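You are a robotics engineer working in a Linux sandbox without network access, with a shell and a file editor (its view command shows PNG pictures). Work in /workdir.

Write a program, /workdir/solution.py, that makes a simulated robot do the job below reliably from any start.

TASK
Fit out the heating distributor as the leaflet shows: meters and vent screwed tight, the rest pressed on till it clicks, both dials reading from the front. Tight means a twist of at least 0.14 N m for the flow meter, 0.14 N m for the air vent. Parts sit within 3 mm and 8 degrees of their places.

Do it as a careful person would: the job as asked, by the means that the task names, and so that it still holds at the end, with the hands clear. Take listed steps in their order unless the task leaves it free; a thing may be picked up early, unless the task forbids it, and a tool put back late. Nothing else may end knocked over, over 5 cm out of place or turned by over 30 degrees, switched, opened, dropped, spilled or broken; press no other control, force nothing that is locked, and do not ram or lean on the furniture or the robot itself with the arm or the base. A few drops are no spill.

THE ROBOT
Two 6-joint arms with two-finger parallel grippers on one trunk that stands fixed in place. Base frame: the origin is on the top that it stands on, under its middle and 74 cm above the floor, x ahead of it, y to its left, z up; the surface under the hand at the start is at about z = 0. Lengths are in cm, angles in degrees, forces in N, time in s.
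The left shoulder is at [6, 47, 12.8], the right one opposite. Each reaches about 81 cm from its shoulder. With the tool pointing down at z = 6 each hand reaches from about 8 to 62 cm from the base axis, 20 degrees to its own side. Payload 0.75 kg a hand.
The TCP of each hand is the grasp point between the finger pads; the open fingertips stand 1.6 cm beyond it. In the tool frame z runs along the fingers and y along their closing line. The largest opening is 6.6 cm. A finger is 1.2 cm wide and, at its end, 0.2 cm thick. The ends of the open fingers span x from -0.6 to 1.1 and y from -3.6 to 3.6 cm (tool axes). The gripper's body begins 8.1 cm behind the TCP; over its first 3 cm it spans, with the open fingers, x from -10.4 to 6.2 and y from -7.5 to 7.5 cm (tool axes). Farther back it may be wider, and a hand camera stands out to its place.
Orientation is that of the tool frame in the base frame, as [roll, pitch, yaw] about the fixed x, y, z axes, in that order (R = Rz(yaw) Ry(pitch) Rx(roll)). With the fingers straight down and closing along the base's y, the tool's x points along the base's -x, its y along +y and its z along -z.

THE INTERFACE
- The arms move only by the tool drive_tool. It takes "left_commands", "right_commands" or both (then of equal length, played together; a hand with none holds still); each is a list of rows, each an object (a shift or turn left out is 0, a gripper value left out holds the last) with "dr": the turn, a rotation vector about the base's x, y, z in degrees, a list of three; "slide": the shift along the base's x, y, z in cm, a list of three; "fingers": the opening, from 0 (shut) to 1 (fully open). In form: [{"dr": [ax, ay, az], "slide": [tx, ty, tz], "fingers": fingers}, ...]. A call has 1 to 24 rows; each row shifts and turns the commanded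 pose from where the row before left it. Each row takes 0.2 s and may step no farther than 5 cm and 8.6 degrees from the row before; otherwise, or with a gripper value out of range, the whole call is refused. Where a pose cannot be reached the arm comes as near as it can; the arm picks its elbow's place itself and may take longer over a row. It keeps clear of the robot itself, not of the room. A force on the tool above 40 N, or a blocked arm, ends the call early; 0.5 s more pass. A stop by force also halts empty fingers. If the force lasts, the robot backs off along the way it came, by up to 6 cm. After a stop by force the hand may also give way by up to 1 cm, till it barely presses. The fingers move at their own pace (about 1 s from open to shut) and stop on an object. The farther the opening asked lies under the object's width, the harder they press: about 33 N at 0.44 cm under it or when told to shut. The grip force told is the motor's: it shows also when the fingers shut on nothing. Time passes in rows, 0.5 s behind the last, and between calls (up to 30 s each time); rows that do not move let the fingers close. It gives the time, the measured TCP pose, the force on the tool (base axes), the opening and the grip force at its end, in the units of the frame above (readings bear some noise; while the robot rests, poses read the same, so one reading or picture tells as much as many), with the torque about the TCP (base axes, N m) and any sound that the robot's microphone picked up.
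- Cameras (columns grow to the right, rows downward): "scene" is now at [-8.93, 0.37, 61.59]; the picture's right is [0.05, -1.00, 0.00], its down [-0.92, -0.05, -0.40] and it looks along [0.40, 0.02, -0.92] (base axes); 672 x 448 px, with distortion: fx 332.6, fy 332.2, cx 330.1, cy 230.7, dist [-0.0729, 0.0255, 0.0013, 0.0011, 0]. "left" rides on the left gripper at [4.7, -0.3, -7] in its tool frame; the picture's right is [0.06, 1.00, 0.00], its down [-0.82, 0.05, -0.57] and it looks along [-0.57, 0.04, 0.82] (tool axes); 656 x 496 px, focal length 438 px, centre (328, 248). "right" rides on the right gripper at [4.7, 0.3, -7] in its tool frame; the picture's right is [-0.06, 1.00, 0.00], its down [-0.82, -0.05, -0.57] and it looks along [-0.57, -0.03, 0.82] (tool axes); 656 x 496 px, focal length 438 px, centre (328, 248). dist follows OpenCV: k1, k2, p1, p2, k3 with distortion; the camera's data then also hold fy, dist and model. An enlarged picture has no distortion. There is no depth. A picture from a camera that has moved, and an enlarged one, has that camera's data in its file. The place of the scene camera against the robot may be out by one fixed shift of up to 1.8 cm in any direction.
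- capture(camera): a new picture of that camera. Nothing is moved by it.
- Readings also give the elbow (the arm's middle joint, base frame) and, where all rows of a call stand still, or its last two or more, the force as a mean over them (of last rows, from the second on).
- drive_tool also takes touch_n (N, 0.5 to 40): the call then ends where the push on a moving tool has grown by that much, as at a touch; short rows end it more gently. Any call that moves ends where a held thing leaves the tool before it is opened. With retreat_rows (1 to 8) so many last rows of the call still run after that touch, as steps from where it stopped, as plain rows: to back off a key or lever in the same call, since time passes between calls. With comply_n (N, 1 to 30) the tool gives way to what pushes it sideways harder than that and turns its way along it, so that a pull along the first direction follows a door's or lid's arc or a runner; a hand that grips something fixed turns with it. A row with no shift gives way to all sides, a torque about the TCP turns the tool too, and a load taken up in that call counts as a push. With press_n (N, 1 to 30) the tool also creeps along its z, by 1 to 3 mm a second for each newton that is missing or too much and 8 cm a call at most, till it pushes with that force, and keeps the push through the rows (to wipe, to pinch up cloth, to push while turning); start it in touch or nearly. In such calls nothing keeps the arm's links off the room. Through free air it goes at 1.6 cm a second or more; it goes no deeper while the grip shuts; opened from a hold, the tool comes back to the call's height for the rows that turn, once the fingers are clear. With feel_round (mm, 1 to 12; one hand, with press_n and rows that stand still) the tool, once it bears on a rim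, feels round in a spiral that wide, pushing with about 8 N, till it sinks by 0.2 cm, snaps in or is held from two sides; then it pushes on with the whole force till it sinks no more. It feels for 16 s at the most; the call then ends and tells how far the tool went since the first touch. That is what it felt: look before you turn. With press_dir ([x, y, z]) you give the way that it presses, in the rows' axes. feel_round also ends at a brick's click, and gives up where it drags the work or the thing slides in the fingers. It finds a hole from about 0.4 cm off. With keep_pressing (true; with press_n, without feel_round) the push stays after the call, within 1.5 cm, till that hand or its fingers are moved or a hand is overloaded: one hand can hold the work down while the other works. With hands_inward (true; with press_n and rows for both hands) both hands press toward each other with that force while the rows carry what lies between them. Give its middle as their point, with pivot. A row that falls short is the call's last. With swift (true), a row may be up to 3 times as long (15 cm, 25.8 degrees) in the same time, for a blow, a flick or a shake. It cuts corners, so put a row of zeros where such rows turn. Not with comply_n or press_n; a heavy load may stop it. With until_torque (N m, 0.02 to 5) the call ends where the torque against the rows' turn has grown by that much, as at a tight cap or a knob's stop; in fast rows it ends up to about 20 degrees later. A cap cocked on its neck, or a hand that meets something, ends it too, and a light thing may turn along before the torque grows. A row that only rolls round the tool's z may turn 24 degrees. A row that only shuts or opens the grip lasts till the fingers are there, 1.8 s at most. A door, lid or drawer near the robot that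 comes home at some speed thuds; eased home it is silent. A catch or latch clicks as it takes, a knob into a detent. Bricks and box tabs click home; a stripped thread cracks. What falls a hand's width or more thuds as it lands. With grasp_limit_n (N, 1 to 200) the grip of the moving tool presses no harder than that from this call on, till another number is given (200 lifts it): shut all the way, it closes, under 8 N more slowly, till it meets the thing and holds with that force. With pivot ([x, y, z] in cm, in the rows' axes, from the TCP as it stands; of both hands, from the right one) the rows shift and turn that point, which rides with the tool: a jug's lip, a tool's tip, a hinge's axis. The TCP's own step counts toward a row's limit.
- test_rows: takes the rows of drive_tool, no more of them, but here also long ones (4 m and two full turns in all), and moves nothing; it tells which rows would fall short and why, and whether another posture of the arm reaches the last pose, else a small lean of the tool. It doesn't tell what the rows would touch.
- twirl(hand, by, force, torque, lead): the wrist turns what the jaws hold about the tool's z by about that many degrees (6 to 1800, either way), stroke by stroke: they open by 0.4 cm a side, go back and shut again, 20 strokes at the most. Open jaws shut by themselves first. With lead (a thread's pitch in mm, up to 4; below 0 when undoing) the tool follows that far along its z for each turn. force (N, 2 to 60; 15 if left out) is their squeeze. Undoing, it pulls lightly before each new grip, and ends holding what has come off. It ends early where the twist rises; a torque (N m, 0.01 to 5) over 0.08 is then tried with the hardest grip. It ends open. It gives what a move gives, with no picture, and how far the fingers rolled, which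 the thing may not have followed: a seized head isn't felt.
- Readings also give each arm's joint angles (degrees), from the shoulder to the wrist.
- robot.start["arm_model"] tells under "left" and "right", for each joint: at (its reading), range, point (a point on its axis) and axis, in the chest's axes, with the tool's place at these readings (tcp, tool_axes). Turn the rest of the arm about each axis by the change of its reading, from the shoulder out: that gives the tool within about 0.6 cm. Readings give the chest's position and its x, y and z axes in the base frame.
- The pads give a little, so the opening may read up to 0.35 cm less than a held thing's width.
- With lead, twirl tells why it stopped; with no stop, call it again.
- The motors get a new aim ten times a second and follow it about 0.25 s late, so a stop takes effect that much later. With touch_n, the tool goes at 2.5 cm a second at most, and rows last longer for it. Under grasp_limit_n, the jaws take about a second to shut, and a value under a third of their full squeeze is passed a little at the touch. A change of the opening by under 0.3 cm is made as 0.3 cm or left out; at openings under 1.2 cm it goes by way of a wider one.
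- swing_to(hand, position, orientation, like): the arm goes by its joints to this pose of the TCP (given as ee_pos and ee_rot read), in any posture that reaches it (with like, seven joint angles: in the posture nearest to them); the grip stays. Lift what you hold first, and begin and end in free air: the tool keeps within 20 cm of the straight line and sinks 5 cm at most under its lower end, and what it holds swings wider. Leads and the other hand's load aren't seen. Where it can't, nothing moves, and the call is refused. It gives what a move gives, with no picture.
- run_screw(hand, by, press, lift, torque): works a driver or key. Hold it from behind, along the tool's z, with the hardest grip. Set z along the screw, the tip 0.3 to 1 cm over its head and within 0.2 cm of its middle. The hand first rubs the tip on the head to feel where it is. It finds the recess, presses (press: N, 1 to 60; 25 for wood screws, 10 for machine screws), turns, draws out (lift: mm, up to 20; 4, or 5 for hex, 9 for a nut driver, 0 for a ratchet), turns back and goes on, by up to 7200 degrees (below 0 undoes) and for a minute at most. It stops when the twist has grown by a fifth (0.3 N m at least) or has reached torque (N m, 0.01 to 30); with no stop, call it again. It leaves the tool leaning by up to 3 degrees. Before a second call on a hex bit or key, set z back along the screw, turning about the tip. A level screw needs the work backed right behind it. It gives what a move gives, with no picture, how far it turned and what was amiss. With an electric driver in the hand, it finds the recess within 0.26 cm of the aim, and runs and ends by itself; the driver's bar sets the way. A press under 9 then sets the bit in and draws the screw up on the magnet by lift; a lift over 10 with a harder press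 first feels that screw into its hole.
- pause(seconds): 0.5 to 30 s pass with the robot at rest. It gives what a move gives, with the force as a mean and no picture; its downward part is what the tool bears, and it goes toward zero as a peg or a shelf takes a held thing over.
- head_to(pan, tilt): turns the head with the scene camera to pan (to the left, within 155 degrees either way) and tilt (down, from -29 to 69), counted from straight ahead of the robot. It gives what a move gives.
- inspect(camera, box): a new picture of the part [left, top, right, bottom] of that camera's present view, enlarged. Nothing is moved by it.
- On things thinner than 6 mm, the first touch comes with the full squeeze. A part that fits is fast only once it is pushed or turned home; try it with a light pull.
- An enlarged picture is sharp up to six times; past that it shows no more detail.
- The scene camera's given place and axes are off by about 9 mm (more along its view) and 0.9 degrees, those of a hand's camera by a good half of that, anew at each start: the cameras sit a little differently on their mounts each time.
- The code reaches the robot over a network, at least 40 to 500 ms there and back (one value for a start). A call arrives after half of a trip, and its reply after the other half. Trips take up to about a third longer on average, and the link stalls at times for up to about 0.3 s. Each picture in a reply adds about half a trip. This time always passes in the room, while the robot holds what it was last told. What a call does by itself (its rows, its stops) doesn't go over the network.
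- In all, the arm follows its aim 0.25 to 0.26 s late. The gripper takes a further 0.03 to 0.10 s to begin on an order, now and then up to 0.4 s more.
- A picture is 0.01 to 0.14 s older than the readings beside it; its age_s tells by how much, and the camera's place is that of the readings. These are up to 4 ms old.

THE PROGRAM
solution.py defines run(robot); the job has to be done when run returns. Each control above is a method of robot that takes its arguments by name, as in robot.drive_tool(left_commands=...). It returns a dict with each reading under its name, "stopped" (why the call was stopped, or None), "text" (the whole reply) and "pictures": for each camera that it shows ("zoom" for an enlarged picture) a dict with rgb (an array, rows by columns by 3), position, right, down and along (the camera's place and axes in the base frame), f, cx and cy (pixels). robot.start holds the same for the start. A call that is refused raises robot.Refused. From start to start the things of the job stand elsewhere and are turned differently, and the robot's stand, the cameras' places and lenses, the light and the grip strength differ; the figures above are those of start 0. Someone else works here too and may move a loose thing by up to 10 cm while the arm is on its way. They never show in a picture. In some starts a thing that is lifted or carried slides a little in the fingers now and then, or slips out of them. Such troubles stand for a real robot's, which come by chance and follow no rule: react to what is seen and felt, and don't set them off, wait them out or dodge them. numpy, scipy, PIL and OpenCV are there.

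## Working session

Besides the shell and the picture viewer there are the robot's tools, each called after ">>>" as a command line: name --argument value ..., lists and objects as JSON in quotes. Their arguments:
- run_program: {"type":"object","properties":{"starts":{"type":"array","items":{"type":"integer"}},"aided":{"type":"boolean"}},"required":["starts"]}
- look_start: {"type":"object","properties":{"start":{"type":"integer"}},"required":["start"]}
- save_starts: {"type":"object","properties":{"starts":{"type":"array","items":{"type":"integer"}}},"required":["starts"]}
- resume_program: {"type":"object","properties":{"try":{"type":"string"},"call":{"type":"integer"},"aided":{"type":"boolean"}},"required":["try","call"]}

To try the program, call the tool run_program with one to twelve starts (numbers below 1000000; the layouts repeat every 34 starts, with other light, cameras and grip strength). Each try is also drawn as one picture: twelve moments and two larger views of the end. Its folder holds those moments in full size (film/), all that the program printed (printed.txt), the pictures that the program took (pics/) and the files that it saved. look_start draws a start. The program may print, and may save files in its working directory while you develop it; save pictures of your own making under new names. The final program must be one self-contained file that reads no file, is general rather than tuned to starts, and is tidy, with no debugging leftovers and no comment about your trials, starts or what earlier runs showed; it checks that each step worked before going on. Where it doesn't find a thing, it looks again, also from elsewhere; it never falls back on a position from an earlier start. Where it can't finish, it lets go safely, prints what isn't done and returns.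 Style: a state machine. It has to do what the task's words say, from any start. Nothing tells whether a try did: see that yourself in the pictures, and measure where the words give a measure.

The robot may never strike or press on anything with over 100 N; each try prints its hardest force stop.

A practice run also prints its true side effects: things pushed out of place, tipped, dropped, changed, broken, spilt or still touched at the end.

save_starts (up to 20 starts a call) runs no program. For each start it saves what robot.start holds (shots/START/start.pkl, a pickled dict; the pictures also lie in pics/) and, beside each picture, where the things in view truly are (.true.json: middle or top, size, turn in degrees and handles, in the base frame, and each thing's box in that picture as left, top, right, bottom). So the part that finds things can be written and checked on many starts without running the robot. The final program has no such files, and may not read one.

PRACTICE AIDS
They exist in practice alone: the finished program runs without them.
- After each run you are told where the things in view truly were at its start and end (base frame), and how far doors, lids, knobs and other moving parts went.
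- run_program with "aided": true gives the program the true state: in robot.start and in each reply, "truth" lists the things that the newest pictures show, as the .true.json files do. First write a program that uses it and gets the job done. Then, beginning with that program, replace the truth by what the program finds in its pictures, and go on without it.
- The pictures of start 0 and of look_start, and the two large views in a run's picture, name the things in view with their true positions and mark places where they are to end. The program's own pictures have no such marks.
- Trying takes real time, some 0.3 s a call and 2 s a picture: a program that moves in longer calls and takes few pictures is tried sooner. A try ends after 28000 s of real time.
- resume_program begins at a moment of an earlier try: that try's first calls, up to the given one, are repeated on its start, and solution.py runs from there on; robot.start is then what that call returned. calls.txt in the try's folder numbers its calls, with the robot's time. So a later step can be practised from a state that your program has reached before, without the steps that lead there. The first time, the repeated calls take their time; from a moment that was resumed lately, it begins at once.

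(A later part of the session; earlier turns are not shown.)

```bash
cd /workdir && cat src/a_geometry.py src/b_models.py src/c_vision.py
```

```text
import functools
import itertools
from collections import Counter, namedtuple
from contextlib import suppress
from dataclasses import dataclass

import cv2
import numpy as np
from scipy.spatial import ConvexHull
from scipy.spatial.transform import Rotation

cv2.setNumThreads(1)

# ------------------------------------------------------------------ geometry
# Lengths are in cm and angles in degrees. A pose is a 4 x 4 matrix; a twist is a shift
# and a turn (a rotation vector) about the pose's own origin.

X, Y, Z = np.eye(3)


def length(v):
    return np.linalg.norm(v, axis=-1)


def unit(v):
    v = np.asarray(v, float)
    return v / np.maximum(length(v), 1e-12)[..., None]


def angle(a, b):
    return np.degrees(np.arccos(np.clip(np.sum(unit(a) * unit(b), -1), -1, 1)))


def bearing(v):
    return np.degrees(np.arctan2(v[..., 1], v[..., 0]))


def wrap(degrees):
    return (degrees + 180) % 360 - 180


def turn(vector):
    return cv2.Rodrigues(np.radians(np.asarray(vector, float)))[0]


def turn_of(matrix):
    return Rotation.from_matrix(matrix).as_rotvec(degrees=True)


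def turn_between(a, b):
    """The shortest turn that takes direction a to direction b."""
    axis = np.cross(a, b)
    if length(axis) < 1e-9:
        axis = np.cross(a, X if abs(a[0]) < 0.9 else Y)
    return turn(unit(axis) * angle(a, b))


def about(axis, degrees):
    """Poses turned about axis 0, 1 or 2, for one angle or an array of them."""
    a = np.radians(degrees)
    i, j = (axis + 1) % 3, (axis + 2) % 3
    result = np.zeros(np.shape(a) + (4, 4))
    result[..., 3, 3] = result[..., axis, axis] = 1
    result[..., i, i] = result[..., j, j] = np.cos(a)
    result[..., j, i] = np.sin(a)
    result[..., i, j] = -result[..., j, i]
    return result


def pose(position=(0, 0, 0), axes=np.eye(3)):
    result = np.eye(4)
    result[:3, :3], result[:3, 3] = axes, position
    return result


def along_axis(position, axis):
    return pose(position, turn_between(Z, unit(axis)))


def inverse(frame):
    return pose(-frame[:3, :3].T @ frame[:3, 3], frame[:3, :3].T)


def place(frame, points):
    return np.asarray(points, float) @ frame[:3, :3].T + frame[:3, 3]


def place_all(frames, points):
    """The points as each of many poses places them."""
    return points @ np.swapaxes(frames[..., :3, :3], -1, -2) + frames[..., None, :3, 3]


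def shifted(frame, shift):
    result = frame.copy()
    result[..., :3, 3] += shift
    return result


def nudged(frame, twist):
    return pose(frame[:3, 3] + twist[:3], turn(twist[3:]) @ frame[:3, :3])


def twist_to(frame, goal):
    return np.r_[goal[:3, 3] - frame[:3, 3], turn_of(goal[:3, :3] @ frame[:3, :3].T)]


def lever(offset):
    """Turns a twist about the origin into the same twist about a point at this offset."""
    return np.block([[np.eye(3), np.radians(np.cross(np.eye(3), offset)).T], [np.zeros((3, 3)), np.eye(3)]])


def certainty(spread, axes=np.eye(3), pivot=(0, 0, 0)):
    """The information matrix of a twist with these standard deviations along the axes at the pivot."""
    to_pivot = np.kron(np.eye(2), axes.T) @ lever(pivot)
    return to_pivot.T @ np.diag(1 / np.square(spread)) @ to_pivot


def ramp(value, zero, one):
    return np.clip((value - zero) / (one - zero), 0, 1)


def grid(xs, ys):
    return np.stack(np.meshgrid(xs, ys, indexing="ij"), -1)


def line(a, b, spacing):
    return np.linspace(a, b, max(2, int(np.ceil(np.linalg.norm(np.subtract(a, b)) / spacing)) + 1))


# -------------------------------------------------------------------- solids

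class Lathe:
    """A solid of turned pieces, each (origin, axis, profile).

    A profile lists (radius, height, paint) corners; the paint is that of the band to the
    next corner. Pieces that are only round by approximation come under `rough`: they
    hide and block, but give no edges.
    """

    def __init__(self, pieces, rough=(), spacing=0.2):
        bands, paints, points, tangents, limbs = [], [], [], [], []
        for index, (origin, axis, profile) in enumerate([*pieces, *rough]):
            frame, sharp = along_axis(origin, axis), index < len(pieces)
            for (r0, h0, paint), (r1, h1, _) in zip(profile, profile[1:]):
                bands.append([*origin, *frame[:3, 2], r0, h0, r1, h1 + 1e-3 * (h0 == h1)])
                paints.append(paint)
                limbs.append(round(abs(h1 - h0) / spacing) * sharp)
            for radius, height in dict.fromkeys(c[:2] for c in profile if c[0] > 0 and sharp):
                spokes = about(2, np.linspace(0, 360, 6 + int(6 * radius / spacing), endpoint=False))
                points.append(place(frame, spokes[:, :3, 0] * radius + Z * height))
                tangents.append(spokes[:, :3, 1] @ frame[:3, :3].T)
        self.bands, self.paints = np.array(bands), np.array(paints)
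        self.rim_points, self.rim_tangents = np.vstack(points), np.vstack(tangents)
        self.limb_band = np.repeat(np.arange(len(bands)), limbs)
        self.limb_share = np.concatenate([(np.arange(n) + 0.5) / max(n, 1) for n in limbs])
        ends = np.vstack([self.bands[:, :3] + self.bands[:, 3:6] * self.bands[:, [k]] for k in (7, 9)])
        self.middle = (ends.min(0) + ends.max(0)) / 2
        self.size = np.hypot(length(ends - self.middle), np.r_[self.bands[:, 6], self.bands[:, 8]]).max()

    def edges(self, eye):
        """Points and directions of the rims and of the outlines as seen from the eye."""
        band = self.bands[self.limb_band]
        origin, axis, (r0, h0, r1, h1) = band[:, :3], band[:, 3:6], band[:, 6:].T
        height = np.sum((eye - origin) * axis, 1)
        out = eye - origin - height[:, None] * axis
        slope, rise = (r1 - r0) / (h1 - h0), self.limb_share * (h1 - h0)
        cos = (r0 + slope * (height - h0)) / np.maximum(length(out), 1e-6)
        sin, keep = np.sqrt(1 - np.minimum(cos ** 2, 1)), np.abs(cos) < 0.99
        points, tangents = [self.rim_points], [self.rim_tangents]
        for side in (1, -1):
            spoke = cos[:, None] * unit(out) + side * sin[:, None] * np.cross(axis, unit(out))
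            centre = origin + axis * (h0 + rise)[:, None]
            points.append((centre + spoke * (r0 + slope * rise)[:, None])[keep])
            tangents.append(unit(axis + spoke * slope[:, None])[keep])
        return np.vstack(points), np.vstack(tangents)

    def meet(self, eye, rays):
        """How far each unit ray from the eye goes till it meets each band."""
        origin, axis, (r0, h0, r1, h1) = self.bands[:, :3], self.bands[:, 3:6], self.bands[:, 6:].T
        offset, slope = eye - origin, (r1 - r0) / (h1 - h0)
        height = np.sum(offset * axis, 1)
        radius = r0 + slope * (height - h0)
        climb = rays @ axis.T
        a = 1 - climb ** 2 * (1 + slope ** 2)
        b = rays @ offset.T - climb * (height + slope * radius)
        square = b * b - a * (np.sum(offset ** 2, 1) - height ** 2 - radius ** 2)
        ray, band = np.nonzero((square > 0) & (a != 0))
        a, b, root = a[ray, band], b[ray, band], np.sqrt(square[ray, band])
        found = np.full(len(ray), np.inf)
        for t in ((-b - root) / a, (-b + root) / a):
            share = (height[band] + t * climb[ray, band] - h0[band]) / (h1 - h0)[band]
            found = np.where((share >= 0) & (share <= 1) & (t > 0) & (t < found), t, found)
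        result = np.full(climb.shape, np.inf)
        result[ray, band] = found
        return result

    def depth(self, eye, rays):
        return self.meet(eye, rays).min(1)

    @functools.cache
    def skin(self, spacing):
        """Points all over the surface."""
        points = []
        for band in self.bands:
            spokes = about(2, np.linspace(0, 360, 6 + int(6.3 * max(band[6::2]) / spacing)))[:, :3, 0]
            circles = [spokes * radius + Z * height for radius, height in line(band[6:8], band[8:], spacing)]
            points.append(place(along_axis(band[:3], band[3:6]), np.vstack(circles)))
        return np.vstack(points)


class Block:
    """A convex solid, given by its corners."""

    def __init__(self, corners):
        self.corners = np.array(corners, float)
        self.planes = np.unique(ConvexHull(self.corners).equations.round(6), axis=0)
        self.middle = (self.corners.min(0) + self.corners.max(0)) / 2
        self.size = length(self.corners - self.middle).max()

    def depth(self, eye, rays):
        closing = rays @ self.planes[:, :3].T
        t = -(self.planes[:, :3] @ eye + self.planes[:, 3]) / np.where(closing == 0, 1e-12, closing)
        enter, leave = np.where(closing < 0, t, 0).max(1), np.where(closing >= 0, t, np.inf).min(1)
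        return np.where(enter < leave, enter, np.inf)


def lattice(corners, counts):
    """Points on the faces of a block whose eight corners come in the order of a box's."""
    shares = [np.linspace((1, 0), (0, 1), count) for count in counts]
    points = np.einsum("ai,bj,ck,ijkx->abcx", *shares, np.reshape(corners, (2, 2, 2, 3)))
    points[1:-1, 1:-1, 1:-1] = np.nan
    return points[np.isfinite(points[..., 0])]


def box(xs, ys, zs):
    return Block(list(itertools.product(xs, ys, zs)))


class Wire:
    """Straight edges, each given by its two ends, and the blocks that hide some of them."""

    def __init__(self, segments, spacing, blocks=()):
        runs = [line(a, b, spacing) for a, b in segments]
        self.points = np.vstack(runs)
        self.tangents = np.vstack([np.tile(unit(run[-1] - run[0]), (len(run), 1)) for run in runs])
        self.blocks = blocks
        self.middle = self.points.mean(0)
        self.size = length(self.points - self.middle).max()

    def edges(self, eye):
        return self.points, self.tangents

    def depth(self, eye, rays):
        return np.min([np.full(len(rays), np.inf), *(block.depth(eye, rays) for block in self.blocks)], 0)


def framework(blocks, spacing):
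    """Boxes as one solid with edges."""
    return Wire([(a, b) for block in blocks for a, b in itertools.combinations(block.corners, 2)
                 if np.sum(a != b) == 1], spacing, blocks)


Body = namedtuple("Body", "solid pose")


def first_hit(bodies, eye, rays):
    """How far each unit ray from the eye goes till it meets one of the bodies."""
    nearest = np.full(len(rays), np.inf)
    for solid, frame in bodies:
        middle = place(frame, solid.middle) - eye
        near = np.flatnonzero(middle @ middle - np.maximum(rays @ middle, 0) ** 2 < solid.size ** 2)
        if len(near):
            depth = solid.depth(place(inverse(frame), eye), rays[near] @ frame[:3, :3])
            nearest[near] = np.minimum(nearest[near], depth)
    return nearest


# -------------------------------------------------------------------- models

FULL_OPENING, FINGERTIP = 6.6, 1.55
FINGER_CORNERS = np.array([(-0.1, 0, 1.55), (0.8, 0, 1.55), (-0.1, 0.15, 1.55), (0.8, 0.15, 1.55),
                           (-2.2, 0.45, -4.7), (1.9, 0.45, -4.7), (-2.2, 0.9, -4.7), (1.9, 3.6, -4.7)])
KNUCKLE_CORNERS = np.array([(2.15, 0.4, -4.1), (2.15, 3.5, -4.1), (2.75, 0.45, -4.6), (2.75, 4.0, -4.6),
                            (2.75, 0.45, -8.1), (2.75, 4.2, -8.1), (1.2, 0.45, -8.1), (1.2, 4.2, -8.1),
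                            (1.2, 0.4, -4.1), (1.2, 3.5, -4.1)])
FINGER_BLOCKS = {side: [Block(corners * [1, side, 1]) for corners in (FINGER_CORNERS, KNUCKLE_CORNERS)]
                 for side in (1, -1)}
OPEN_FINGER_EDGES = Wire([(np.multiply(a, [1, side, 1]), np.multiply(b, [1, side, 1]))
                          for side in (1, -1) for a, b in [((0.77, 3.263, 1.538), (-0.07, 3.263, 1.538)),
                                                           ((-0.128, 3.27, 1.447), (-1.51, 3.596, -3.0)),
                                                           ((0.972, 3.237, 1.428), (1.896, 5.059, -3.0))]], 0.06)


HAND_BLOCKS = [box((-3.2, 3.2), (-7.5, 7.5), (-12, -8.1)),      # the rails that the fingers run on
               box((-10.4, 0), (-3.2, 3.2), (-14, -8.1)),       # a bracket
               box((2.8, 7.0), (-2.8, 2.8), (-11, -5.8)),       # the camera
               box((-3.5, 3.5), (-3.5, 3.5), (-23, -12))]       # the wrist

# The robot's stands: the post of the head and the two arms' bases.
POST = box((-14, 2.5), (-2.5, 2.5), (0, 70))
STANDS = [box((-20, 5.5), (-5.5, 5.5), (0, 3))]
for _y in (47, -47):
    STANDS += [Block([(x, _y + y, z) for x, y in ((16.2, 6), (10, 12), (-20, 12), (16.2, -6), (10, -12), (-20, -12))
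                      for z in (0, 2.5)]), box((-20, 13), (_y - 7.5, _y + 7.5), (0, 16))]


def finger_bodies(tool, opening):
    return [Body(block, tool @ pose(Y * side * opening / 2)) for side in (1, -1) for block in FINGER_BLOCKS[side]]


# The distributor's frame: x along the bars away from the dials, y toward the red bar, z from the table.
BAR_Y, BAR_Z, PORT_TOP, VALVE_SHOULDER, SOCKET_TOP = 3.6, 5.8, 9.08, 8.08, 9.8
CIRCUIT_X, VENT_X, SOCKET_X = (-7.1, -1.6, 3.9, 9.4), 14.8, -12.8


def painted(paint, *corners):
    return [(radius, height, paint) for radius, height in corners]


def drum(paint, radius, low, high):
    return painted(paint, (0, low), (radius, low), (radius, high), (0, high))


def distributor_solid():
    pieces, rough = [], []
    for y, colour in ((BAR_Y, "red"), (-BAR_Y, "blue")):
        bar = (0, y, BAR_Z)
        pieces.append((bar, X, [(1.7, -14.48, "brass"), (1.7, -11.48, colour), (1.7, -10.8, "brass"),
                                (1.7, 16.33, "brass"), (0, 16.33, "brass")]))
        pieces += [(bar, X, drum("grey", 1.87, x - 0.68, x + 0.68)) for x in (-9.79, 12.1)]
        pieces.append(((SOCKET_X, y, 0), Z, painted(colour, (1.1, BAR_Z), (1.1, SOCKET_TOP), (0.58, SOCKET_TOP),
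                                                    (0.43, SOCKET_TOP - 0.12), (0, SOCKET_TOP - 0.12))))
        rough.append((bar, X, drum("grey", 2.1, -16.4, -14.55)))
    port = painted("brass", (1.59, BAR_Z), (1.59, PORT_TOP), (0.84, PORT_TOP), (0.69, PORT_TOP - 0.15),
                   (0, PORT_TOP - 0.15))
    valve = painted("brass", (1.48, BAR_Z), (1.48, VALVE_SHOULDER), (1.0, VALVE_SHOULDER), (1.0, 9.12),
                    (0.85, 9.28), (0, 9.28))
    pieces += [((x, BAR_Y, 0), Z, port) for x in (*CIRCUIT_X, VENT_X)]
    pieces += [((x, -BAR_Y, 0), Z, valve) for x in CIRCUIT_X]
    return Lathe(pieces, rough, spacing=0.25)


DISTRIBUTOR = distributor_solid()
DISTRIBUTOR_FEET = [box((-11, 13.3), (-5, 5), (0, 4.5)),
                    *(box((x - 1.1, x + 1.1), (-7.3, 7.3), (0, 1.5)) for x in (-9.79, 12.1))]
DISTRIBUTOR_MARKS = ([((x, y, BAR_Z + 0.8), "brass", 1) for x in np.arange(-8, 16.5, 2) for y in (BAR_Y, -BAR_Y)]
                     + [((SOCKET_X, BAR_Y, 9), "red", 5), ((SOCKET_X, -BAR_Y, 9), "blue", 5)])

# The bench is the board with its rails and racks. Its frame lies on the table under the
# board's middle, with x toward the leaflet.
BOARD_TOP, BOARD_HALF = 1.2, np.array([14.8, 43.05])
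RACK_X, RAIL_Y, RAIL_TOP = 9.47, 42.68, 1.9
BENCH = framework([box((-14.8, 14.8), (-43.05, 43.05), (0, BOARD_TOP)),
                   box((-14.8, 14.8), (42.3, 43.05), (BOARD_TOP, RAIL_TOP)),
< truncated lines 355-422 >
...  + painted("black", (0.5, 5.2), (0.5, 5.9), (0, 5.9)),
            Grip(3.3, 0.8, 0.15, 1.5), [(VENT_X, BAR_Y, PORT_TOP - 1.22)],
            entry=1.22, mouth=1.22, perch=0.75, paint="brass", area=2.0,
            tilts=((0, 90), (75, 105)), holes=[(RACK_X, -37.17, 2.24)], spares=((3.3, 0.4), (1.9, 0.4), (4.4, 0.4)))
COLLAR = Kind("lock collar",
              painted("red", (1.25, 0), (1.7, 0), (1.7, 1.23), (1.35, 1.27), (1.25, 1.16), (1.25, 0)),
              Grip(0.7, 0.38, 0.25, 0.32), [(x, BAR_Y, PORT_TOP) for x in CIRCUIT_X],
              entry=5.7, mouth=2.15, perch=0.6, paint="red", area=0.9, tilts=HOOP_TILTS, tread=(1.4, 1.27))
RING = Kind("adaptor ring",
            painted("grey", (1.04, 0), (1.61, 0), (1.61, 0.88), (1.49, 1.01), (1.16, 1.01), (1.04, 0.88), (1.04, 0)),
            Grip(0.6, 0.34, 0.25, 0.26), [(x, -BAR_Y, VALVE_SHOULDER) for x in CIRCUIT_X],
            entry=1.75, mouth=1.2, perch=0.5, paint="grey", area=0.9, tilts=HOOP_TILTS, tread=(1.22, 1.01))
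ACTUATOR = Kind("actuator head",
                painted("shaded", (0, 1.5), (1.65, 1.5), (1.65, 0)) + painted("white", (2.0, 0))
                + painted("shaded", (2.0, 4.5), (1.7, 4.8)) + painted("blue", (0.9, 4.8), (0.9, 5.03), (0, 5.03)),
                Grip(2.6, 0.9, 0.2, 1.0), [(x, -BAR_Y, VALVE_SHOULDER + 0.16) for x in CIRCUIT_X],
                entry=1.6, mouth=0.88, perch=0.45, paint="white", area=3.5, tilts=((0, 90, 180), (18, 72, 108, 162)),
                tread=(1.25, 4.8), spares=((2.6, 0.45), (1.0, 0.45), (4.0, 0.45)))
RED_DIAL, BLUE_DIAL = dial_kind("red", BAR_Y), dial_kind("blue", -BAR_Y)
DIALS, THREADED, HOOPS = (RED_DIAL, BLUE_DIAL), (METER, VENT), (COLLAR, RING)
TURNED = THREADED + DIALS
RESTS_ON = {COLLAR: METER, ACTUATOR: RING}
NEEDLE = 150       # the bearing, on an upright dial, of the number that its needle points to
KINDS = (METER, VENT, COLLAR, RING, ACTUATOR, RED_DIAL, BLUE_DIAL)      # in the leaflet's order


# ------------------------------------------------------------------- terrain

class Terrain:
    """A map of how high things stand."""

    CELL, CORNER, SHAPE = 0.2, np.array([-24, -72]), np.array([520, 720])

    def __init__(self, bodies):
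        self.heights = np.zeros(self.SHAPE, np.float32)
        blocks = [place(frame, solid.corners) for solid, frame in bodies if isinstance(solid, Block)]
        for corners in sorted(blocks, key=lambda corners: corners[:, 2].max()):
            outline = cv2.convexHull(((corners[:, :2] - self.CORNER) / self.CELL - 0.5).astype(np.float32))
            cv2.fillConvexPoly(self.heights, np.round(outline[..., ::-1] * 16).astype(np.int32),
                               corners[:, 2].max(), shift=4)
        for solid, frame in bodies:
            if isinstance(solid, Lathe):
                points = place(frame, solid.skin(0.14))
                np.maximum.at(self.heights.ravel(), self.cells(points), points[:, 2].astype(np.float32))
        self.layers = {0: self.heights}

    def cells(self, points):
        i, j = (np.clip(((points[..., k] - self.CORNER[k]) / self.CELL).astype(int), 0, self.SHAPE[k] - 1)
                for k in (0, 1))
        return i * self.SHAPE[1] + j

    def height(self, points, margin=0.0):
        """The greatest height within a margin round each point; with a margin below 0, the least."""
        steps = round(margin / self.CELL)
        if steps not in self.layers:
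            disc = cv2.getStructuringElement(cv2.MORPH_ELLIPSE, (2 * abs(steps) + 1,) * 2)
            self.layers[steps] = (cv2.dilate if steps > 0 else cv2.erode)(self.heights, disc)
        return self.layers[steps].ravel()[self.cells(points)]

    def headroom(self, points, margin=0.0):
        return (points[..., 2] - self.height(points, margin)).min(-1)


# ------------------------------------------------------------------ pictures

Fit = namedtuple("Fit", "pose support count information")


def redrawn(picture, focal, centre, size):
    """A picture as a lens without distortion would have taken it."""
    lens = np.array([[picture["f"], 0, picture["cx"] - 0.5],
                     [0, picture.get("fy", picture["f"]), picture["cy"] - 0.5], [0, 0, 1]])
    ideal = np.array([[focal, 0, centre[0]], [0, focal, centre[1]], [0, 0, 1]])
    maps = cv2.initUndistortRectifyMap(lens, np.array(picture.get("dist", [0] * 5), float), None, ideal,
                                       tuple(size), cv2.CV_32FC1)
    return cv2.remap(picture["rgb"], *maps, cv2.INTER_CUBIC)


def mosaic(whole, tiles, zoom=2.7):
    """One sharp picture from a plain one and enlargements of it, matched in exposure."""
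    focal = whole["f"] * zoom
    corners = np.array([(np.array(corner) - (tile["cx"], tile["cy"])) * focal / tile["f"]
                        for tile in tiles for corner in ((0, 0), tile["rgb"].shape[1::-1])])
    centre, size = -corners.min(0), np.ptp(corners, axis=0).astype(int)
    rough = redrawn(whole, focal, centre, size)
    sharp = rough.astype(np.float32)
    for tile in tiles:
        part = redrawn(tile, focal, centre, size)
        inside = cv2.erode(part.any(2).astype(np.uint8), np.ones((5, 5))) > 0
        a, b = rough[inside][::7].astype(float), part[inside][::7].astype(float)
        fair = (np.minimum(a, b).min(1) > 20) & (np.maximum(a, b).max(1) < 250)
        sharp[inside] = part[inside] * np.median(a[fair] / b[fair], 0)
    return {"rgb": sharp, "f": focal, "cx": centre[0] + 0.5, "cy": centre[1] + 0.5}


def grain_of(tone):
    """The direction across the edges at each pixel, as a vector of up to unit length at twice the angle."""
    gx, gy = cv2.Sobel(tone, -1, 1, 0) / 8, cv2.Sobel(tone, -1, 0, 1) / 8
    grain = np.dstack([np.sum(gx * gx - gy * gy, 2), np.sum(2 * gx * gy, 2)])
    return grain / (length(grain)[..., None] + 0.06 ** 2)


class View:
    """A picture and the true pose of its camera."""

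    def __init__(self, picture, camera, source=None):
        self.rgb, self.camera = picture["rgb"], camera
        self.source = source    # the camera's name and what the robot told of its place
        self.riders = []        # bodies that block the view, in the camera's frame
        self.focal = picture["f"]
        self.centre = np.array([picture["cx"], picture["cy"]], float) - 0.5
        if np.any(picture.get("dist", 0)):
            self.rgb = redrawn(picture, self.focal, self.centre, self.rgb.shape[1::-1])
        self.size = np.array(self.rgb.shape[1::-1])
        self.colours = cv2.GaussianBlur(self.rgb.astype(np.float32), (0, 0), 0.7)
        self.tone = np.log(self.colours + 25)
        self.gain = np.ones(3, np.float32)

    @property
    def eye(self):
        return self.camera[:3, 3]

    @property
    def blockers(self):
        return [Body(solid, self.camera @ frame) for solid, frame in self.riders]

    def pixels(self, points):
        local = place(inverse(self.camera), points)
        return local[..., :2] / np.maximum(local[..., 2:], 1e-3) * self.focal + self.centre

    def rays(self, pixels):
        flat = (np.asarray(pixels, float) - self.centre) / self.focal
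        return unit(np.concatenate([flat, np.ones_like(flat[..., :1])], -1)) @ self.camera[:3, :3].T

    def at_height(self, pixels, height):
        rays = self.rays(pixels)
        return self.eye + rays * ((height - self.eye[2]) / np.minimum(rays[..., 2], -1e-3))[..., None]

    def scale(self, point):
        """Pixels per cm at a point."""
        return self.focal / max((point - self.eye) @ self.camera[:3, 2], 1.0)

    def shows(self, points, others=(), border=4):
        pixels, span = self.pixels(points), length(points - self.eye)
        seen = np.all((pixels > border) & (pixels < self.size - 1 - border), 1)
        rays = unit(points[seen] - self.eye)
        seen[seen] = first_hit([*self.blockers, *others], self.eye, rays) > span[seen] - 0.25
        return seen

    def sample(self, points):
        """The colours at an array of points, in rows and columns."""
        return cv2.remap(self.colours, self.pixels(points).astype(np.float32), None, cv2.INTER_LINEAR) / self.gain

    def bare(self, points, others):
        """Whether the lines of sight through these points are in the picture and meet none of the bodies."""
        flat = points.reshape(-1, 3)
        pixels = self.pixels(flat)
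        seen = np.all((pixels > 2) & (pixels < self.size - 3), 1)
        seen[seen] = np.isinf(first_hit([*self.blockers, *others], self.eye, unit(flat[seen] - self.eye)))
        return seen.reshape(points.shape[:-1])

    def across(self, point, reach, spacing):
        """A square grid of points round this one, facing the camera, and the grid's axes."""
        axes = turn_between(self.camera[:3, 2], unit(point - self.eye)) @ self.camera[:3, :3]
        steps = np.arange(-round(reach / spacing), round(reach / spacing) + 1) * spacing
        return point + grid(steps, steps) @ axes[:, :2].T, axes

    def open_edges(self, solid, frame, others):
        """The edge samples of a solid that nothing hides, in the solid's own frame."""
        eye = place(inverse(frame), self.eye)
        points, tangents = solid.edges(eye)
        seen = self.shows(place(frame, points), others)
        points, tangents = points[seen], tangents[seen]
        seen = solid.depth(eye, unit(points - eye)) > length(points - eye) - 0.25
        return points[seen], tangents[seen]

    def outline(self, frame, points, tangents):
        """Pixels and normals of edge samples, and how a twist moves them along the normals."""
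        world = place(frame, points)
        pixels = self.pixels(world)
        run = unit(self.pixels(place(frame, points + 1e-3 * tangents)) - pixels)
        normals = np.c_[-run[:, 1], run[:, 0]]
        depth = (world - self.eye) @ self.camera[:3, 2]
        slope = np.c_[normals * self.focal, -np.sum(normals * (pixels - self.centre), 1)]
        slope = slope @ self.camera[:3, :3].T / depth[:, None]
        return pixels, normals, np.c_[slope, np.radians(np.cross(world - frame[:3, 3], slope))]

    def steps_across(self, pixels, normals, reach):
        """Offsets and weights of the colour steps along each normal."""
        offsets = np.arange(-reach - 2, reach + 3)
        side, strip = np.c_[normals[:, 1], -normals[:, 0]], 0
        for k in (-1.5, 0, 1.5):
            grid = (pixels + k * side)[:, None] + offsets[None, :, None] * normals[:, None]
            strip = strip + cv2.remap(self.tone, grid.astype(np.float32), None, cv2.INTER_LINEAR,
                                      borderMode=cv2.BORDER_REPLICATE)
        step = length(strip[:, 2:] - strip[:, :-2]) / 6
        a, b, c = step[:, :-2], step[:, 1:-1], step[:, 2:]
        peak = (b >= a) & (b > c)
        fine = np.where(peak, 0.5 * (a - c) / np.minimum(a - 2 * b + c, -1e-9), 0)
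        return offsets[2:-2] + fine, np.where(peak, b ** 2 / (b ** 2 + 0.05 ** 2), 0)

    def refine(self, solid, expected, prior, others=(), start=None, widths=(3, 2, 1.4, 1, 1)):
        """Draws the solid's edges onto the picture's, held to the expected pose by the prior."""
        frame = expected if start is None else start
        for stage, width in enumerate(widths):
            if stage in (0, len(widths) - 2):
                points, tangents = self.open_edges(solid, frame, others)
                if len(points) < 15:
                    return Fit(frame, 0.0, 0, np.zeros((6, 6)))
            pixels, normals, motion = self.outline(frame, points, tangents)
            offsets, weights = self.steps_across(pixels, normals, int(2.5 * width + 2))
            astray, twist = twist_to(expected, frame), np.zeros(6)
            for _ in range(5):
                pull = weights * np.exp(-0.5 * ((offsets - (motion @ twist)[:, None]) / width) ** 2)
                total = pull.sum(1)
                weighted = motion.T * (total / (total + 0.3) / (6 * width ** 2))
                information = weighted @ motion
                aims = np.sum(pull * offsets, 1) / (total + 1e-9)
                twist = np.linalg.solve(information + prior, weighted @ aims - prior @ astray)
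            frame = nudged(frame, twist)
        return Fit(frame, np.minimum(total, 1).mean(), len(points), information)

    def guesses(self, solid, frame, others, reach, spins=(0,), zooms=(1,)):
        """Poses near this one whose edges best match the picture's edge directions."""
        points, tangents = self.open_edges(solid, frame, others)
        if len(points) < 15:
            return []
        grain = cv2.GaussianBlur(grain_of(cv2.pyrDown(self.tone)), (0, 0), 1.0)
        reach, rim = int(reach / 2) + 1, 30
        grain = np.pad(grain.astype(np.float32), [(reach + rim,) * 2] * 2 + [(0, 0)])
        middle = place(frame, points).mean(0)
        ray, found = middle - self.eye, []
        for spin, zoom in itertools.product(spins, zooms):
            trial = pose(self.eye + ray * zoom, turn(unit(ray) * spin)) @ shifted(frame, -middle)
            pixels, normals, _ = self.outline(trial, points, tangents)
            cells = np.clip(np.round(pixels / 2).astype(int) + rim, 0, self.size // 2 + 2 * rim - 1)
            low, high = cells.min(0), cells.max(0) + 1
            stamp = np.zeros((*(high - low)[::-1], 2), np.float32)
            np.add.at(stamp, tuple((cells - low).T[::-1]),
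                      np.c_[normals[:, 0] ** 2 - normals[:, 1] ** 2, 2 * normals[:, 0] * normals[:, 1]])
            window = grain[low[1]:high[1] + 2 * reach, low[0]:high[0] + 2 * reach]
            _, best, _, where = cv2.minMaxLoc(cv2.matchTemplate(window, stamp, cv2.TM_CCORR))
            aim = self.rays(self.pixels(middle) + 2.0 * (np.array(where) - reach))
            found.append((best, pose(self.eye, turn_between(unit(ray), aim)) @ shifted(trial, -self.eye)))
        return [guess for _, guess in sorted(found, key=lambda pair: -pair[0])[:3]]

    def locate(self, solid, expected, prior, others=(), start=None):
        """Fits a solid, searching as widely as the prior leaves open."""
        points, tangents = self.open_edges(solid, expected, others)
        if len(points) < 15:
            return Fit(expected, 0.0, 0, np.zeros((6, 6)))
        motion, spread = self.outline(expected, points, tangents)[2], np.linalg.inv(prior)
        reach = 2 * np.sqrt(np.percentile(np.sum(motion @ spread * motion, 1), 80))
        starts, wide = [expected if start is None else start], reach > 40 and start is None
        if reach > 6 and start is None:
            starts += self.guesses(solid, expected, others, min(reach, 120),
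                                   (-6, -4, -2, 0, 2, 4, 6) if wide else (0,), (0.96, 1, 1.04) if wide else (1,))
        if wide:
            starts += [self.refine(solid, expected, prior, others, start, (12, 8, 5)).pose for start in starts]
        fits = [self.refine(solid, expected, prior, others, start) for start in starts]
        return max(fits, key=lambda fit: fit.support * min(1, fit.count / len(points)))
```

```bash
cd /workdir && sed -n 72,150p src/b_models.py; cat src/d_kinematics.py src/e_arm.py
```

```text
# The bench is the board with its rails and racks. Its frame lies on the table under the
# board's middle, with x toward the leaflet.
BOARD_TOP, BOARD_HALF = 1.2, np.array([14.8, 43.05])
RACK_X, RAIL_Y, RAIL_TOP = 9.47, 42.68, 1.9
BENCH = framework([box((-14.8, 14.8), (-43.05, 43.05), (0, BOARD_TOP)),
                   box((-14.8, 14.8), (42.3, 43.05), (BOARD_TOP, RAIL_TOP)),
                   box((-14.8, 14.8), (-43.05, -42.3), (BOARD_TOP, RAIL_TOP)),
                   box((7.78, 11.16), (19.73, 40.55), (BOARD_TOP, 2.65)),
                   box((7.78, 11.16), (-39.53, -21.0), (BOARD_TOP, 3.48))], 0.5)
BENCH_MARKS = [((x, y, RAIL_TOP), "orange", 1) for x in np.linspace(-14.4, 14.4, 17) for y in (RAIL_Y, -RAIL_Y)]
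TABLE_LOW, TABLE_HIGH = np.array([-42, -60]), np.array([40, 60])

# The leaflet leans back on a wedge behind the board. Its frame lies where its face would meet the table.
SLOPE, LEAFLET_HALF = np.tan(np.radians(30)), 21.05
LEAFLET = Block([(x, side * LEAFLET_HALF, z) for x, z in ((0.3, 0), (0.3, 0.5), (26.2 * SLOPE, 26.2), (17, 26.2), (17, 0))
                 for side in (1, -1)])
LEAFLET_STEPS = [box((z * SLOPE + 0.1, 17), (-LEAFLET_HALF, LEAFLET_HALF), (0, z + 0.4)) for z in np.arange(0, 26, 0.4)]
LEAFLET_CORNERS = [(z * SLOPE, side * LEAFLET_HALF, z) for side, z in ((1, 16), (1, 0.5), (-1, 0.5), (-1, 16))]
LEAFLET_EDGES = Wire(zip(LEAFLET_CORNERS, LEAFLET_CORNERS[1:]), 0.4)
LEAFLET_MARKS = [mark for white, inset in ((1, 0.5), (-1, -0.5)) for mark in
                 [((0.3 + inset, y, 0.5), "white", white) for y in range(-20, 21, 4)]
                 + [((z * SLOPE, side * (LEAFLET_HALF - inset), z), "white", 2 * white)
                    for z in (3, 8) for side in (1, -1)]]


Grip = namedtuple("Grip", "height depth offset floor")
# The pads take a part's axis at `height`, their tips reaching `depth` past that point,
# which lies at `offset` along the tool's x. No fingertip comes lower on the part than `floor`.


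@dataclass(eq=False)
class Kind:
    """A kind of part. Its frame has z along its axis and the origin at its lower end when fitted."""
    name: str
    profile: list
    grip: Grip
    seats: list             # its origin when home, in the distributor's frame
    entry: float            # how far over home it must be to clear its seat,
    mouth: float            # to begin its close fit,
    perch: float            # and at most, when it rests in its seat before it is driven home
    paint: str              # the paint that gives it away, and the least area of it that shows
    area: float
    tilts: tuple            # how it may come to rest, the usual ways first
    holes: tuple = ()       # its origin when it stands in a rack, in the bench's frame
    tread: tuple = ()       # the radius and the height at which fingertips can press on it
    spares: tuple = ()      # heights and depths of poorer grips, for where the usual one has no room
    neck: float = 0.0       # the radius of a slimmer length that it can be held by

    def __post_init__(self):
        self.solid = Lathe([((0, 0, 0), Z, self.profile)], spacing=0.12)
        self.radius, self.height = np.array([corner[:2] for corner in self.profile]).max(0)


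def dial_kind(colour, y):
    profile = (painted("grey", (0, 0), (0.4, 0)) + painted(colour, (0.4, 2.0), (2.0, 2.0), (2.0, 3.25))
               + painted("white", (1.72, 3.38), (0, 3.38)))
    return Kind(colour + " dial", profile, Grip(2.6, 0.6, 0.15, 1.0), [(SOCKET_X, y, SOCKET_TOP - 2.0)],
                entry=2.0, mouth=2.0, perch=0.9, paint=colour, area=0.8,
                tilts=((0, 51, 180), (15, 32, 70, 90, 110, 160)), holes=[(RACK_X, y, 1.48) for y in (-30.3, -23.4)],
                spares=((2.6, 0.35),))


HOOP_TILTS = (0,), (15, 30, 45, 60, 88)
STEM = painted("brass", (0, 0), (0.46, 0), (0.61, 0.15))
METER = Kind("flow meter",
             STEM + painted("black", (0.61, 1.22), (1.17, 1.22), (1.17, 3.27), (1.02, 3.43))
             + painted("clear", (0.69, 3.43), (0.69, 6.6), (0.5, 6.8), (0, 6.8)),
             Grip(2.45, 0.6, 0.15, 1.5), [(x, BAR_Y, PORT_TOP - 1.22) for x in CIRCUIT_X],
             entry=1.22, mouth=1.22, perch=0.75, paint="black", area=1.5,
             tilts=((0, 92), (75, 108)), holes=[(RACK_X, 21.73 + 5.6 * k, 1.42) for k in range(4)],
             spares=((2.45, 0.35), (1.7, 0.4), (4.5, 0.4), (6.0, 0.4)), neck=0.69)
VENT = Kind("air vent",
            STEM + painted("brass", (0.61, 1.22), (1.38, 1.22), (1.38, 5.0), (1.18, 5.2))
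            + painted("black", (0.5, 5.2), (0.5, 5.9), (0, 5.9)),
            Grip(3.3, 0.8, 0.15, 1.5), [(VENT_X, BAR_Y, PORT_TOP - 1.22)],
            entry=1.22, mouth=1.22, perch=0.75, paint="brass", area=2.0,
            tilts=((0, 90), (75, 105)), holes=[(RACK_X, -37.17, 2.24)], spares=((3.3, 0.4), (1.9, 0.4), (4.4, 0.4)))
COLLAR = Kind("lock collar",
              painted("red", (1.25, 0), (1.7, 0), (1.7, 1.23), (1.35, 1.27), (1.25, 1.16), (1.25, 0)),
# ---------------------------------------------------------------- kinematics
# Joints: waist, shoulder, elbow, forearm roll, wrist pitch, wrist roll.

HANDS = ("left", "right")
SHOULDER = {"left": np.array([6, 47, 12.8]), "right": np.array([6, -47, 12.8])}
UPPER_ARM, FOREARM, HAND_LENGTH, UPPER_ARM_BEND = 30.585, 30.0, 19.97, 11.227
WRIST_REACH = 60.05
JOINT_LOW = np.array([-170, -98, 22, -165, 8, -168])
JOINT_HIGH = np.array([170, 66, 172, 165, 121, 168])
POINTING_DOWN = about(1, 180)


def links(hand, joints):
    """The poses of elbow, wrist and tool, for one set of joint angles or many."""
    q = np.moveaxis(np.asarray(joints, float), -1, 0)
    elbow = pose(SHOULDER[hand]) @ about(2, q[0]) @ about(1, q[1] + UPPER_ARM_BEND) @ pose(Z * UPPER_ARM)
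    wrist = elbow @ about(1, q[2] - 90 - UPPER_ARM_BEND) @ pose(X * FOREARM) @ about(0, q[3])
    return elbow, wrist, wrist @ about(1, q[4] + 90) @ about(2, q[5]) @ pose(Z * HAND_LENGTH)


def tool_at(hand, joints):
    return links(hand, joints)[2]


def joints_for(hand, tool):
    """The elbow-up joint angles for tool poses; out of reach, the elbow comes out straight."""
    wrist = tool[..., :3, 3] - HAND_LENGTH * tool[..., :3, 2] - SHOULDER[hand]
    span = length(wrist)
    rise = np.arccos(np.clip((UPPER_ARM ** 2 + span ** 2 - FOREARM ** 2) / (2 * UPPER_ARM * span), -1, 1))
    fold = np.arccos(np.clip((span ** 2 - UPPER_ARM ** 2 - FOREARM ** 2) / (2 * UPPER_ARM * FOREARM), -1, 1))
    waist = bearing(wrist)
    shoulder = angle(wrist, Z) - np.degrees(rise) - UPPER_ARM_BEND
    elbow = np.degrees(fold) + UPPER_ARM_BEND
    rest = np.swapaxes(about(2, waist) @ about(1, shoulder + elbow), -1, -2) @ tool
    roll = np.degrees(np.arctan2(rest[..., 1, 2], rest[..., 0, 2]))
    pitch = np.degrees(np.arccos(np.clip(rest[..., 2, 2], -1, 1)))
    spin = np.degrees(np.arctan2(rest[..., 2, 1], -rest[..., 2, 0]))
    return np.stack([waist, shoulder, elbow, roll, pitch, spin], -1)


def joint_margins(joints):
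    return np.minimum(joints - JOINT_LOW, JOINT_HIGH - joints)


def within_reach(hand, tool):
    """A tool pose, leaned outward about its TCP if the wrist can't get there otherwise."""
    out = tool[:3, 3] - SHOULDER[hand]
    widest = (out @ out + HAND_LENGTH ** 2 - WRIST_REACH ** 2) / (2 * length(out) * HAND_LENGTH)
    excess = angle(tool[:3, 2], out) - np.degrees(np.arccos(np.clip(widest, -1, 1)))
    return nudged(tool, np.r_[0, 0, 0, unit(np.cross(tool[:3, 2], out)) * max(excess, 0)])


def joints_toward(hand, tool):
    """Joint angles for a tool pose, or for one near it that the arm can take up."""
    return np.clip(joints_for(hand, within_reach(hand, tool)), JOINT_LOW, JOINT_HIGH)


def straight(hand, start, goal):
    """Joint angles that lead the tool along a straight line."""
    twist = twist_to(start, goal)
    count = int(max(length(twist[:3]) / 2, length(twist[3:]) / 7)) + 1
    return [joints_toward(hand, nudged(start, twist * (k + 1) / count)) for k in range(count)]


def jacobian(hand, joints):
    """The tool's twist per degree of each joint."""
    tools = tool_at(hand, joints + np.vstack([np.zeros(6), np.eye(6) * 0.01]))
    return np.array([twist_to(tools[0], tool) for tool in tools[1:]]).T / 0.01


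def read_pose(reply, hand):
    axes = Rotation.from_euler("xyz", reply[hand + "_ee_rot"], degrees=True).as_matrix()
    return pose(reply[hand + "_ee_pos"], axes)


def camera_pose(picture):
    u, _, vt = np.linalg.svd(np.array([picture["right"], picture["down"], picture["along"]]).T)
    return pose(picture["position"], u @ vt)


# --------------------------------------------------------------- calibration

class Calibration:
    """A Kalman filter over what is unknown at a start, fed by pictures of known shapes.

    Its state holds each arm's joint offsets and camera mount error, the scene camera's
    error, and the x, y and yaw of the distributor and of the bench.
    """

    OFFSETS = {"left": slice(0, 6), "right": slice(6, 12)}
    MOUNT = {"left": slice(12, 18), "right": slice(18, 24), "scene": slice(24, 30)}
    SITE = {DISTRIBUTOR: slice(30, 33), BENCH: slice(33, 36)}
    NOISE = {DISTRIBUTOR: np.diag(np.square([0.02, 0.02, 0.03, 0.07, 0.07, 0.07])),
             BENCH: np.diag(np.square([0.1, 0.1, 0.15, 0.3, 0.3, 0.2]))}

    def __init__(self, start):
        joints, mount = [0.7, 0.7, 0.8, 2.2, 2.2, 2.5], [0.5] * 3 + [0.35] * 3
        self.state = np.zeros(36)
        self.spread = np.diag(np.square(joints * 2 + mount * 2 + [1.2] * 3 + [0.7] * 3 + [2.0] * 6))
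        self.nominal = {hand: inverse(read_pose(start, hand)) @ camera_pose(start["pictures"][hand])
                        for hand in HANDS}

    def offsets(self, hand):
        return self.state[self.OFFSETS[hand]]

    def mount(self, hand, state=None):
        return nudged(self.nominal[hand], (self.state if state is None else state)[self.MOUNT[hand]])

    def camera(self, name, told, state=None):
        """A camera's true pose from its arm's read joints or, for the scene camera, its told pose."""
        state = self.state if state is None else state
        if name == "scene":
            return told @ nudged(np.eye(4), state[self.MOUNT[name]])
        return tool_at(name, told + state[self.OFFSETS[name]]) @ self.mount(name, state)

    def site(self, solid, state=None):
        x, y, yaw = (self.state if state is None else state)[self.SITE[solid]]
        return pose((x, y, 0)) @ about(2, yaw)

    def set_site(self, solid, frame, doubt):
        index = self.SITE[solid]
        self.state[index] = *frame[:2, 3], bearing(frame[:3, 0])
        self.spread[index] = self.spread[:, index] = 0
        self.loosen(solid, doubt)

    def loosen(self, solid, doubt):
        """Allows for a solid having shifted by about this much."""
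        self.spread[self.SITE[solid], self.SITE[solid]] += np.diag(np.square([doubt, doubt, 2 * doubt]))

    def slopes(self, predict, state):
        base = predict(state)
        turns = np.array([predict(state + step) for step in np.eye(len(state)) * 1e-4])
        spin = Rotation.from_matrix(turns[:, :3, :3] @ base[:3, :3].T).as_rotvec(degrees=True)
        return base, np.c_[turns[:, :3, 3] - base[:3, 3], spin].T / 1e-4

    def observe(self, view, solid, predict, noise, others=(), least=0.55, start=None):
        """Fits a solid whose apparent pose depends on the state, and learns from the fit."""
        expected, slopes = self.slopes(predict, self.state)
        prior = np.linalg.inv(4 * (slopes @ self.spread @ slopes.T + noise))
        fit = view.locate(solid, expected, prior, others, start)
        if fit.count < 45 or fit.support < least + 0.1 * (fit.count < 100):
            return None
        noise = noise + np.linalg.inv(fit.information + 1e-3 * np.eye(6))
        state = self.state
        for _ in range(3):
            surprise = twist_to(expected, fit.pose) + slopes @ (state - self.state)
            weight = np.linalg.inv(slopes @ self.spread @ slopes.T + noise)
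            gain = self.spread @ slopes.T @ weight
            state, shrink = self.state + gain @ surprise, gain @ slopes
            if np.abs(gain @ surprise).max() < 0.2:
                break
            expected, slopes = self.slopes(predict, state)
        if surprise @ weight @ surprise > (200 if fit.support > 0.68 and fit.count > 500 else 40):
            return None
        self.state, self.spread = state, self.spread - shrink @ self.spread
        self.spread = (self.spread + self.spread.T) / 2
        return fit

    def see(self, view, solid, others=()):
        """Learns from the distributor or the bench in a view, and gives its pose as that view has it."""
        camera = view.camera
        to_origin = lever(self.site(solid)[:3, 3] - view.at_height(view.centre, PORT_TOP))
        fit = self.observe(view, solid,
                           lambda state: camera @ inverse(self.camera(*view.source, state)) @ self.site(solid, state),
                           to_origin @ self.NOISE[solid] @ to_origin.T, others)
        view.camera = self.camera(*view.source)
        return fit and fit._replace(pose=view.camera @ inverse(camera) @ fit.pose)

    def view(self, picture, name, told, opening=None):
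        view = View(picture, self.camera(name, told), (name, told))
        if name != "scene":
            view.riders = finger_bodies(inverse(self.mount(name)), opening)
        return view

    def see_fingers(self, picture, hand):
        """Learns the camera's place on the hand from the edges of the dark, open fingers."""
        view = View(picture, self.mount(hand))
        points, tangents = OPEN_FINGER_EDGES.points[::9], OPEN_FINGER_EDGES.tangents[::9]
        pixels, normals, _ = view.outline(np.eye(4), points, tangents)
        normals *= np.where(view.bare(view.eye + view.rays(pixels + 40 * normals), finger_bodies(np.eye(4), FULL_OPENING)),
                            1, -1)[:, None]
        slopes = np.dstack(np.gradient(cv2.GaussianBlur(view.tone.mean(2), (0, 0), 4), axis=(1, 0)))
        slopes = np.pad(slopes / (length(slopes)[..., None] + 0.03), ((1, 1), (1, 1), (0, 0)))
        shifts = np.array(list(itertools.product(np.arange(-2.1, 2.11, 0.12), repeat=3)))
        pixels = np.clip(view.pixels(points + shifts[:, None]) + 1.5, 0, view.size + 1).astype(int)
        best = shifts[np.sum(slopes[pixels[..., 1], pixels[..., 0]] * normals, (1, 2)).argmax()]
        start = view.refine(OPEN_FINGER_EDGES, pose(best), certainty([0.3] * 6), widths=(8, 6, 4, 2)).pose
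        return self.observe(view, OPEN_FINGER_EDGES, lambda state: view.camera @ inverse(self.mount(hand, state)),
                            np.diag(np.square([0.02, 0.02, 0.04, 0.2, 0.2, 0.2])), least=0.8, start=start)


# ------------------------------------------------------------------- the arm

STIFFNESS = np.radians([43, 265, 227, 10.4, 37, 10.4]) * 100    # N cm per degree of each joint
HAND_WEIGHT = 6.5
ROW_SHIFT, ROW_TURN, CALL_ROWS = 4.0, 8.3, 24
MOST_DRIFT = np.repeat([1.5, 3.0], 3)   # the largest twist that one move's error is believed to be


class Mishap(Exception):
    """A step didn't go as it should."""


class Missed(Mishap):
    """The fingers shut on something else than the part, or on nothing."""


class Overload(Mishap):
    """The robot stopped a move because of the force on the tool."""


def joint_loads(hand, joints, force, point):
    """The torque in N cm that each joint needs for the tool to put a force on a point."""
    slopes = jacobian(hand, joints)
    return np.degrees(slopes[:3].T @ force) + slopes[3:].T @ np.cross(point - tool_at(hand, joints)[:3, 3], force)


def lag(hand, joints, ways):
    """By how much the command leads each joint when that last moved this way (-1 to 1)."""
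    elbow, wrist, tool = links(hand, joints)
    out, hand_middle = about(2, joints[0])[:3, 0], wrist[:3, 3] * 0.55 + tool[:3, 3] * 0.45
    masses = ((0.8, SHOULDER[hand] * 0.3 + elbow[:3, 3] * 0.7), (0.75, (elbow + wrist)[:3, 3] / 2), (0.7, hand_middle))
    load = sum(0.0981 * mass * (centre - SHOULDER[hand]) @ out for mass, centre in masses)
    sag = wrist[:3, :2].T @ np.cross(hand_middle - wrist[:3, 3], HAND_WEIGHT * Z) / STIFFNESS[3:5]
    middle = np.array([0, -0.17 * load, -0.43, *sag, 0])
    return middle + ways * np.array([0.13, 0.52 + 0.097 * load, 0.42, 0.15, 0.21, 0.14])


class Arm:
    """Moves one arm in true joint angles, allowing for its offsets, sag and friction."""

    def __init__(self, robot, hand, calibration):
        self.robot, self.hand, self.calibration = robot, hand, calibration
        self.clicks = 0     # things heard to snap on, less things heard to pop off
        self.adrift = False     # whether the robot has changed the commanded pose since the last free move
        self.note(robot.start)
        self.command = tool_at(hand, self.read + lag(hand, self.read, np.zeros(6)))

    def note(self, reply):
        self.read = joints_for(self.hand, read_pose(reply, self.hand))
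        self.opening, self.torque = reply[self.hand + "_width"], np.array(reply[self.hand + "_torque"])
        self.listen(reply)

    def listen(self, reply):
        heard = str(reply.get("heard"))
        self.clicks += heard.count("snap") - heard.count("pop")

    @property
    def clicked(self):
        return self.clicks > 0

    @property
    def joints(self):
        return self.read + self.calibration.offsets(self.hand)

    @property
    def tool(self):
        return tool_at(self.hand, self.joints)

    def drive(self, commands, opening=None, then=(), **options):
        """Leads the command through these poses; `then` are further rows."""
        commands = list(commands)
        while commands:
            rows, command = [], self.command
            while commands and len(rows) < CALL_ROWS - len(then):
                twist = twist_to(command, commands[0])
                count = int(max(length(twist[:3]) / ROW_SHIFT, length(twist[3:]) / ROW_TURN)) + 1
                rows.append({"slide": (twist[:3] / count).tolist(), "dr": (twist[3:] / count).tolist()})
                command = commands.pop(0) if count == 1 else nudged(command, twist / count)
            if opening is not None:
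                rows[0]["fingers"] = min(opening / FULL_OPENING, 1.0)
            rows += [] if commands else then
            reply = self.robot.drive_tool(**{self.hand + "_commands": rows}, **options)
            self.note(reply)
            reset = reply["stopped"] or "commanded pose is now" in reply["text"]
            self.command = tool_at(self.hand, self.read) if reset else command
            self.adrift |= bool(reset)
            if reply["stopped"]:
                raise (Overload if "force" in reply["stopped"] else Mishap)(reply["stopped"])

    def follow(self, path, opening=None, pace=1.0, free=True):
        """Runs through true joint angles. In `free` air it learns from where the arm comes to rest."""
        path = np.vstack([self.joints, path]) - self.calibration.offsets(self.hand)
        commands = []
        for a, b in zip(path, path[1:]):
            ways = np.clip((b - a) / 0.08, -1, 1)
            trail = tool_at(self.hand, np.linspace(a, b, 5))
            twists = np.array([twist_to(p, q) for p, q in zip(trail, trail[1:])])
            count = max(length(twists[:, :3]).sum() / ROW_SHIFT, length(twists[:, 3:]).sum() / ROW_TURN) / pace
            stops = np.linspace(a, b, int(1.1 * count) + 2)[1:]
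            commands += [tool_at(self.hand, stop + lag(self.hand, stop, ways)) for stop in stops]
        self.drive(commands, opening)
        if free:
            gain = 1.0 if self.adrift else np.interp(np.ptp(path, axis=0).max(), (2, 12), (0.4, 0.8))
            aim = np.where(np.abs(path[-1] - path[-2]) > 0.12, path[-1], self.read)
            error = twist_to(tool_at(self.hand, aim), tool_at(self.hand, self.read))
            self.command, self.adrift = nudged(self.command, gain * np.clip(error, -MOST_DRIFT, MOST_DRIFT)), False

    def glide(self, *goals, **options):
        """Moves the tool along straight lines through true poses."""
        legs = zip((self.tool, *goals), goals)
        self.follow([joints for start, goal in legs for joints in straight(self.hand, start, goal)], **options)

    def miss(self, goal, upright=1.0):
        """How far the tool is from a pose, a degree counting as a millimetre and height by a factor."""
        twist = twist_to(self.tool, within_reach(self.hand, goal))
        return max(length(twist[:3] * [1, 1, upright]), length(twist[3:]) / 10)

    def settle(self, goal, tolerance, tries=3, upright=1.0):
        for _ in range(tries):
            if self.miss(goal, upright) > tolerance:
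                self.glide(goal)

    def push(self, goal, force, point):
        """Holds the tool at a pose while it puts a force on a point, winding the joints up to match."""
        joints = joints_for(self.hand, goal) - self.calibration.offsets(self.hand)
        wind = joint_loads(self.hand, joints, force, point) / STIFFNESS
        self.drive([tool_at(self.hand, joints + wind + lag(self.hand, joints, np.clip(wind / 0.2, -1, 1)))])

    def fingers(self, opening, **options):
        """Opens or shuts the hand, with the arm slack where it stands."""
        slack = tool_at(self.hand, self.read + lag(self.hand, self.read, np.zeros(6)))
        self.drive([slack], then=[{"fingers": min(opening / FULL_OPENING, 1.0)}], **options)

    def look(self):
        reply = self.robot.capture(camera=self.hand)
        self.listen(reply)
        return self.calibration.view(reply["pictures"][self.hand], self.hand, self.read, self.opening)
```

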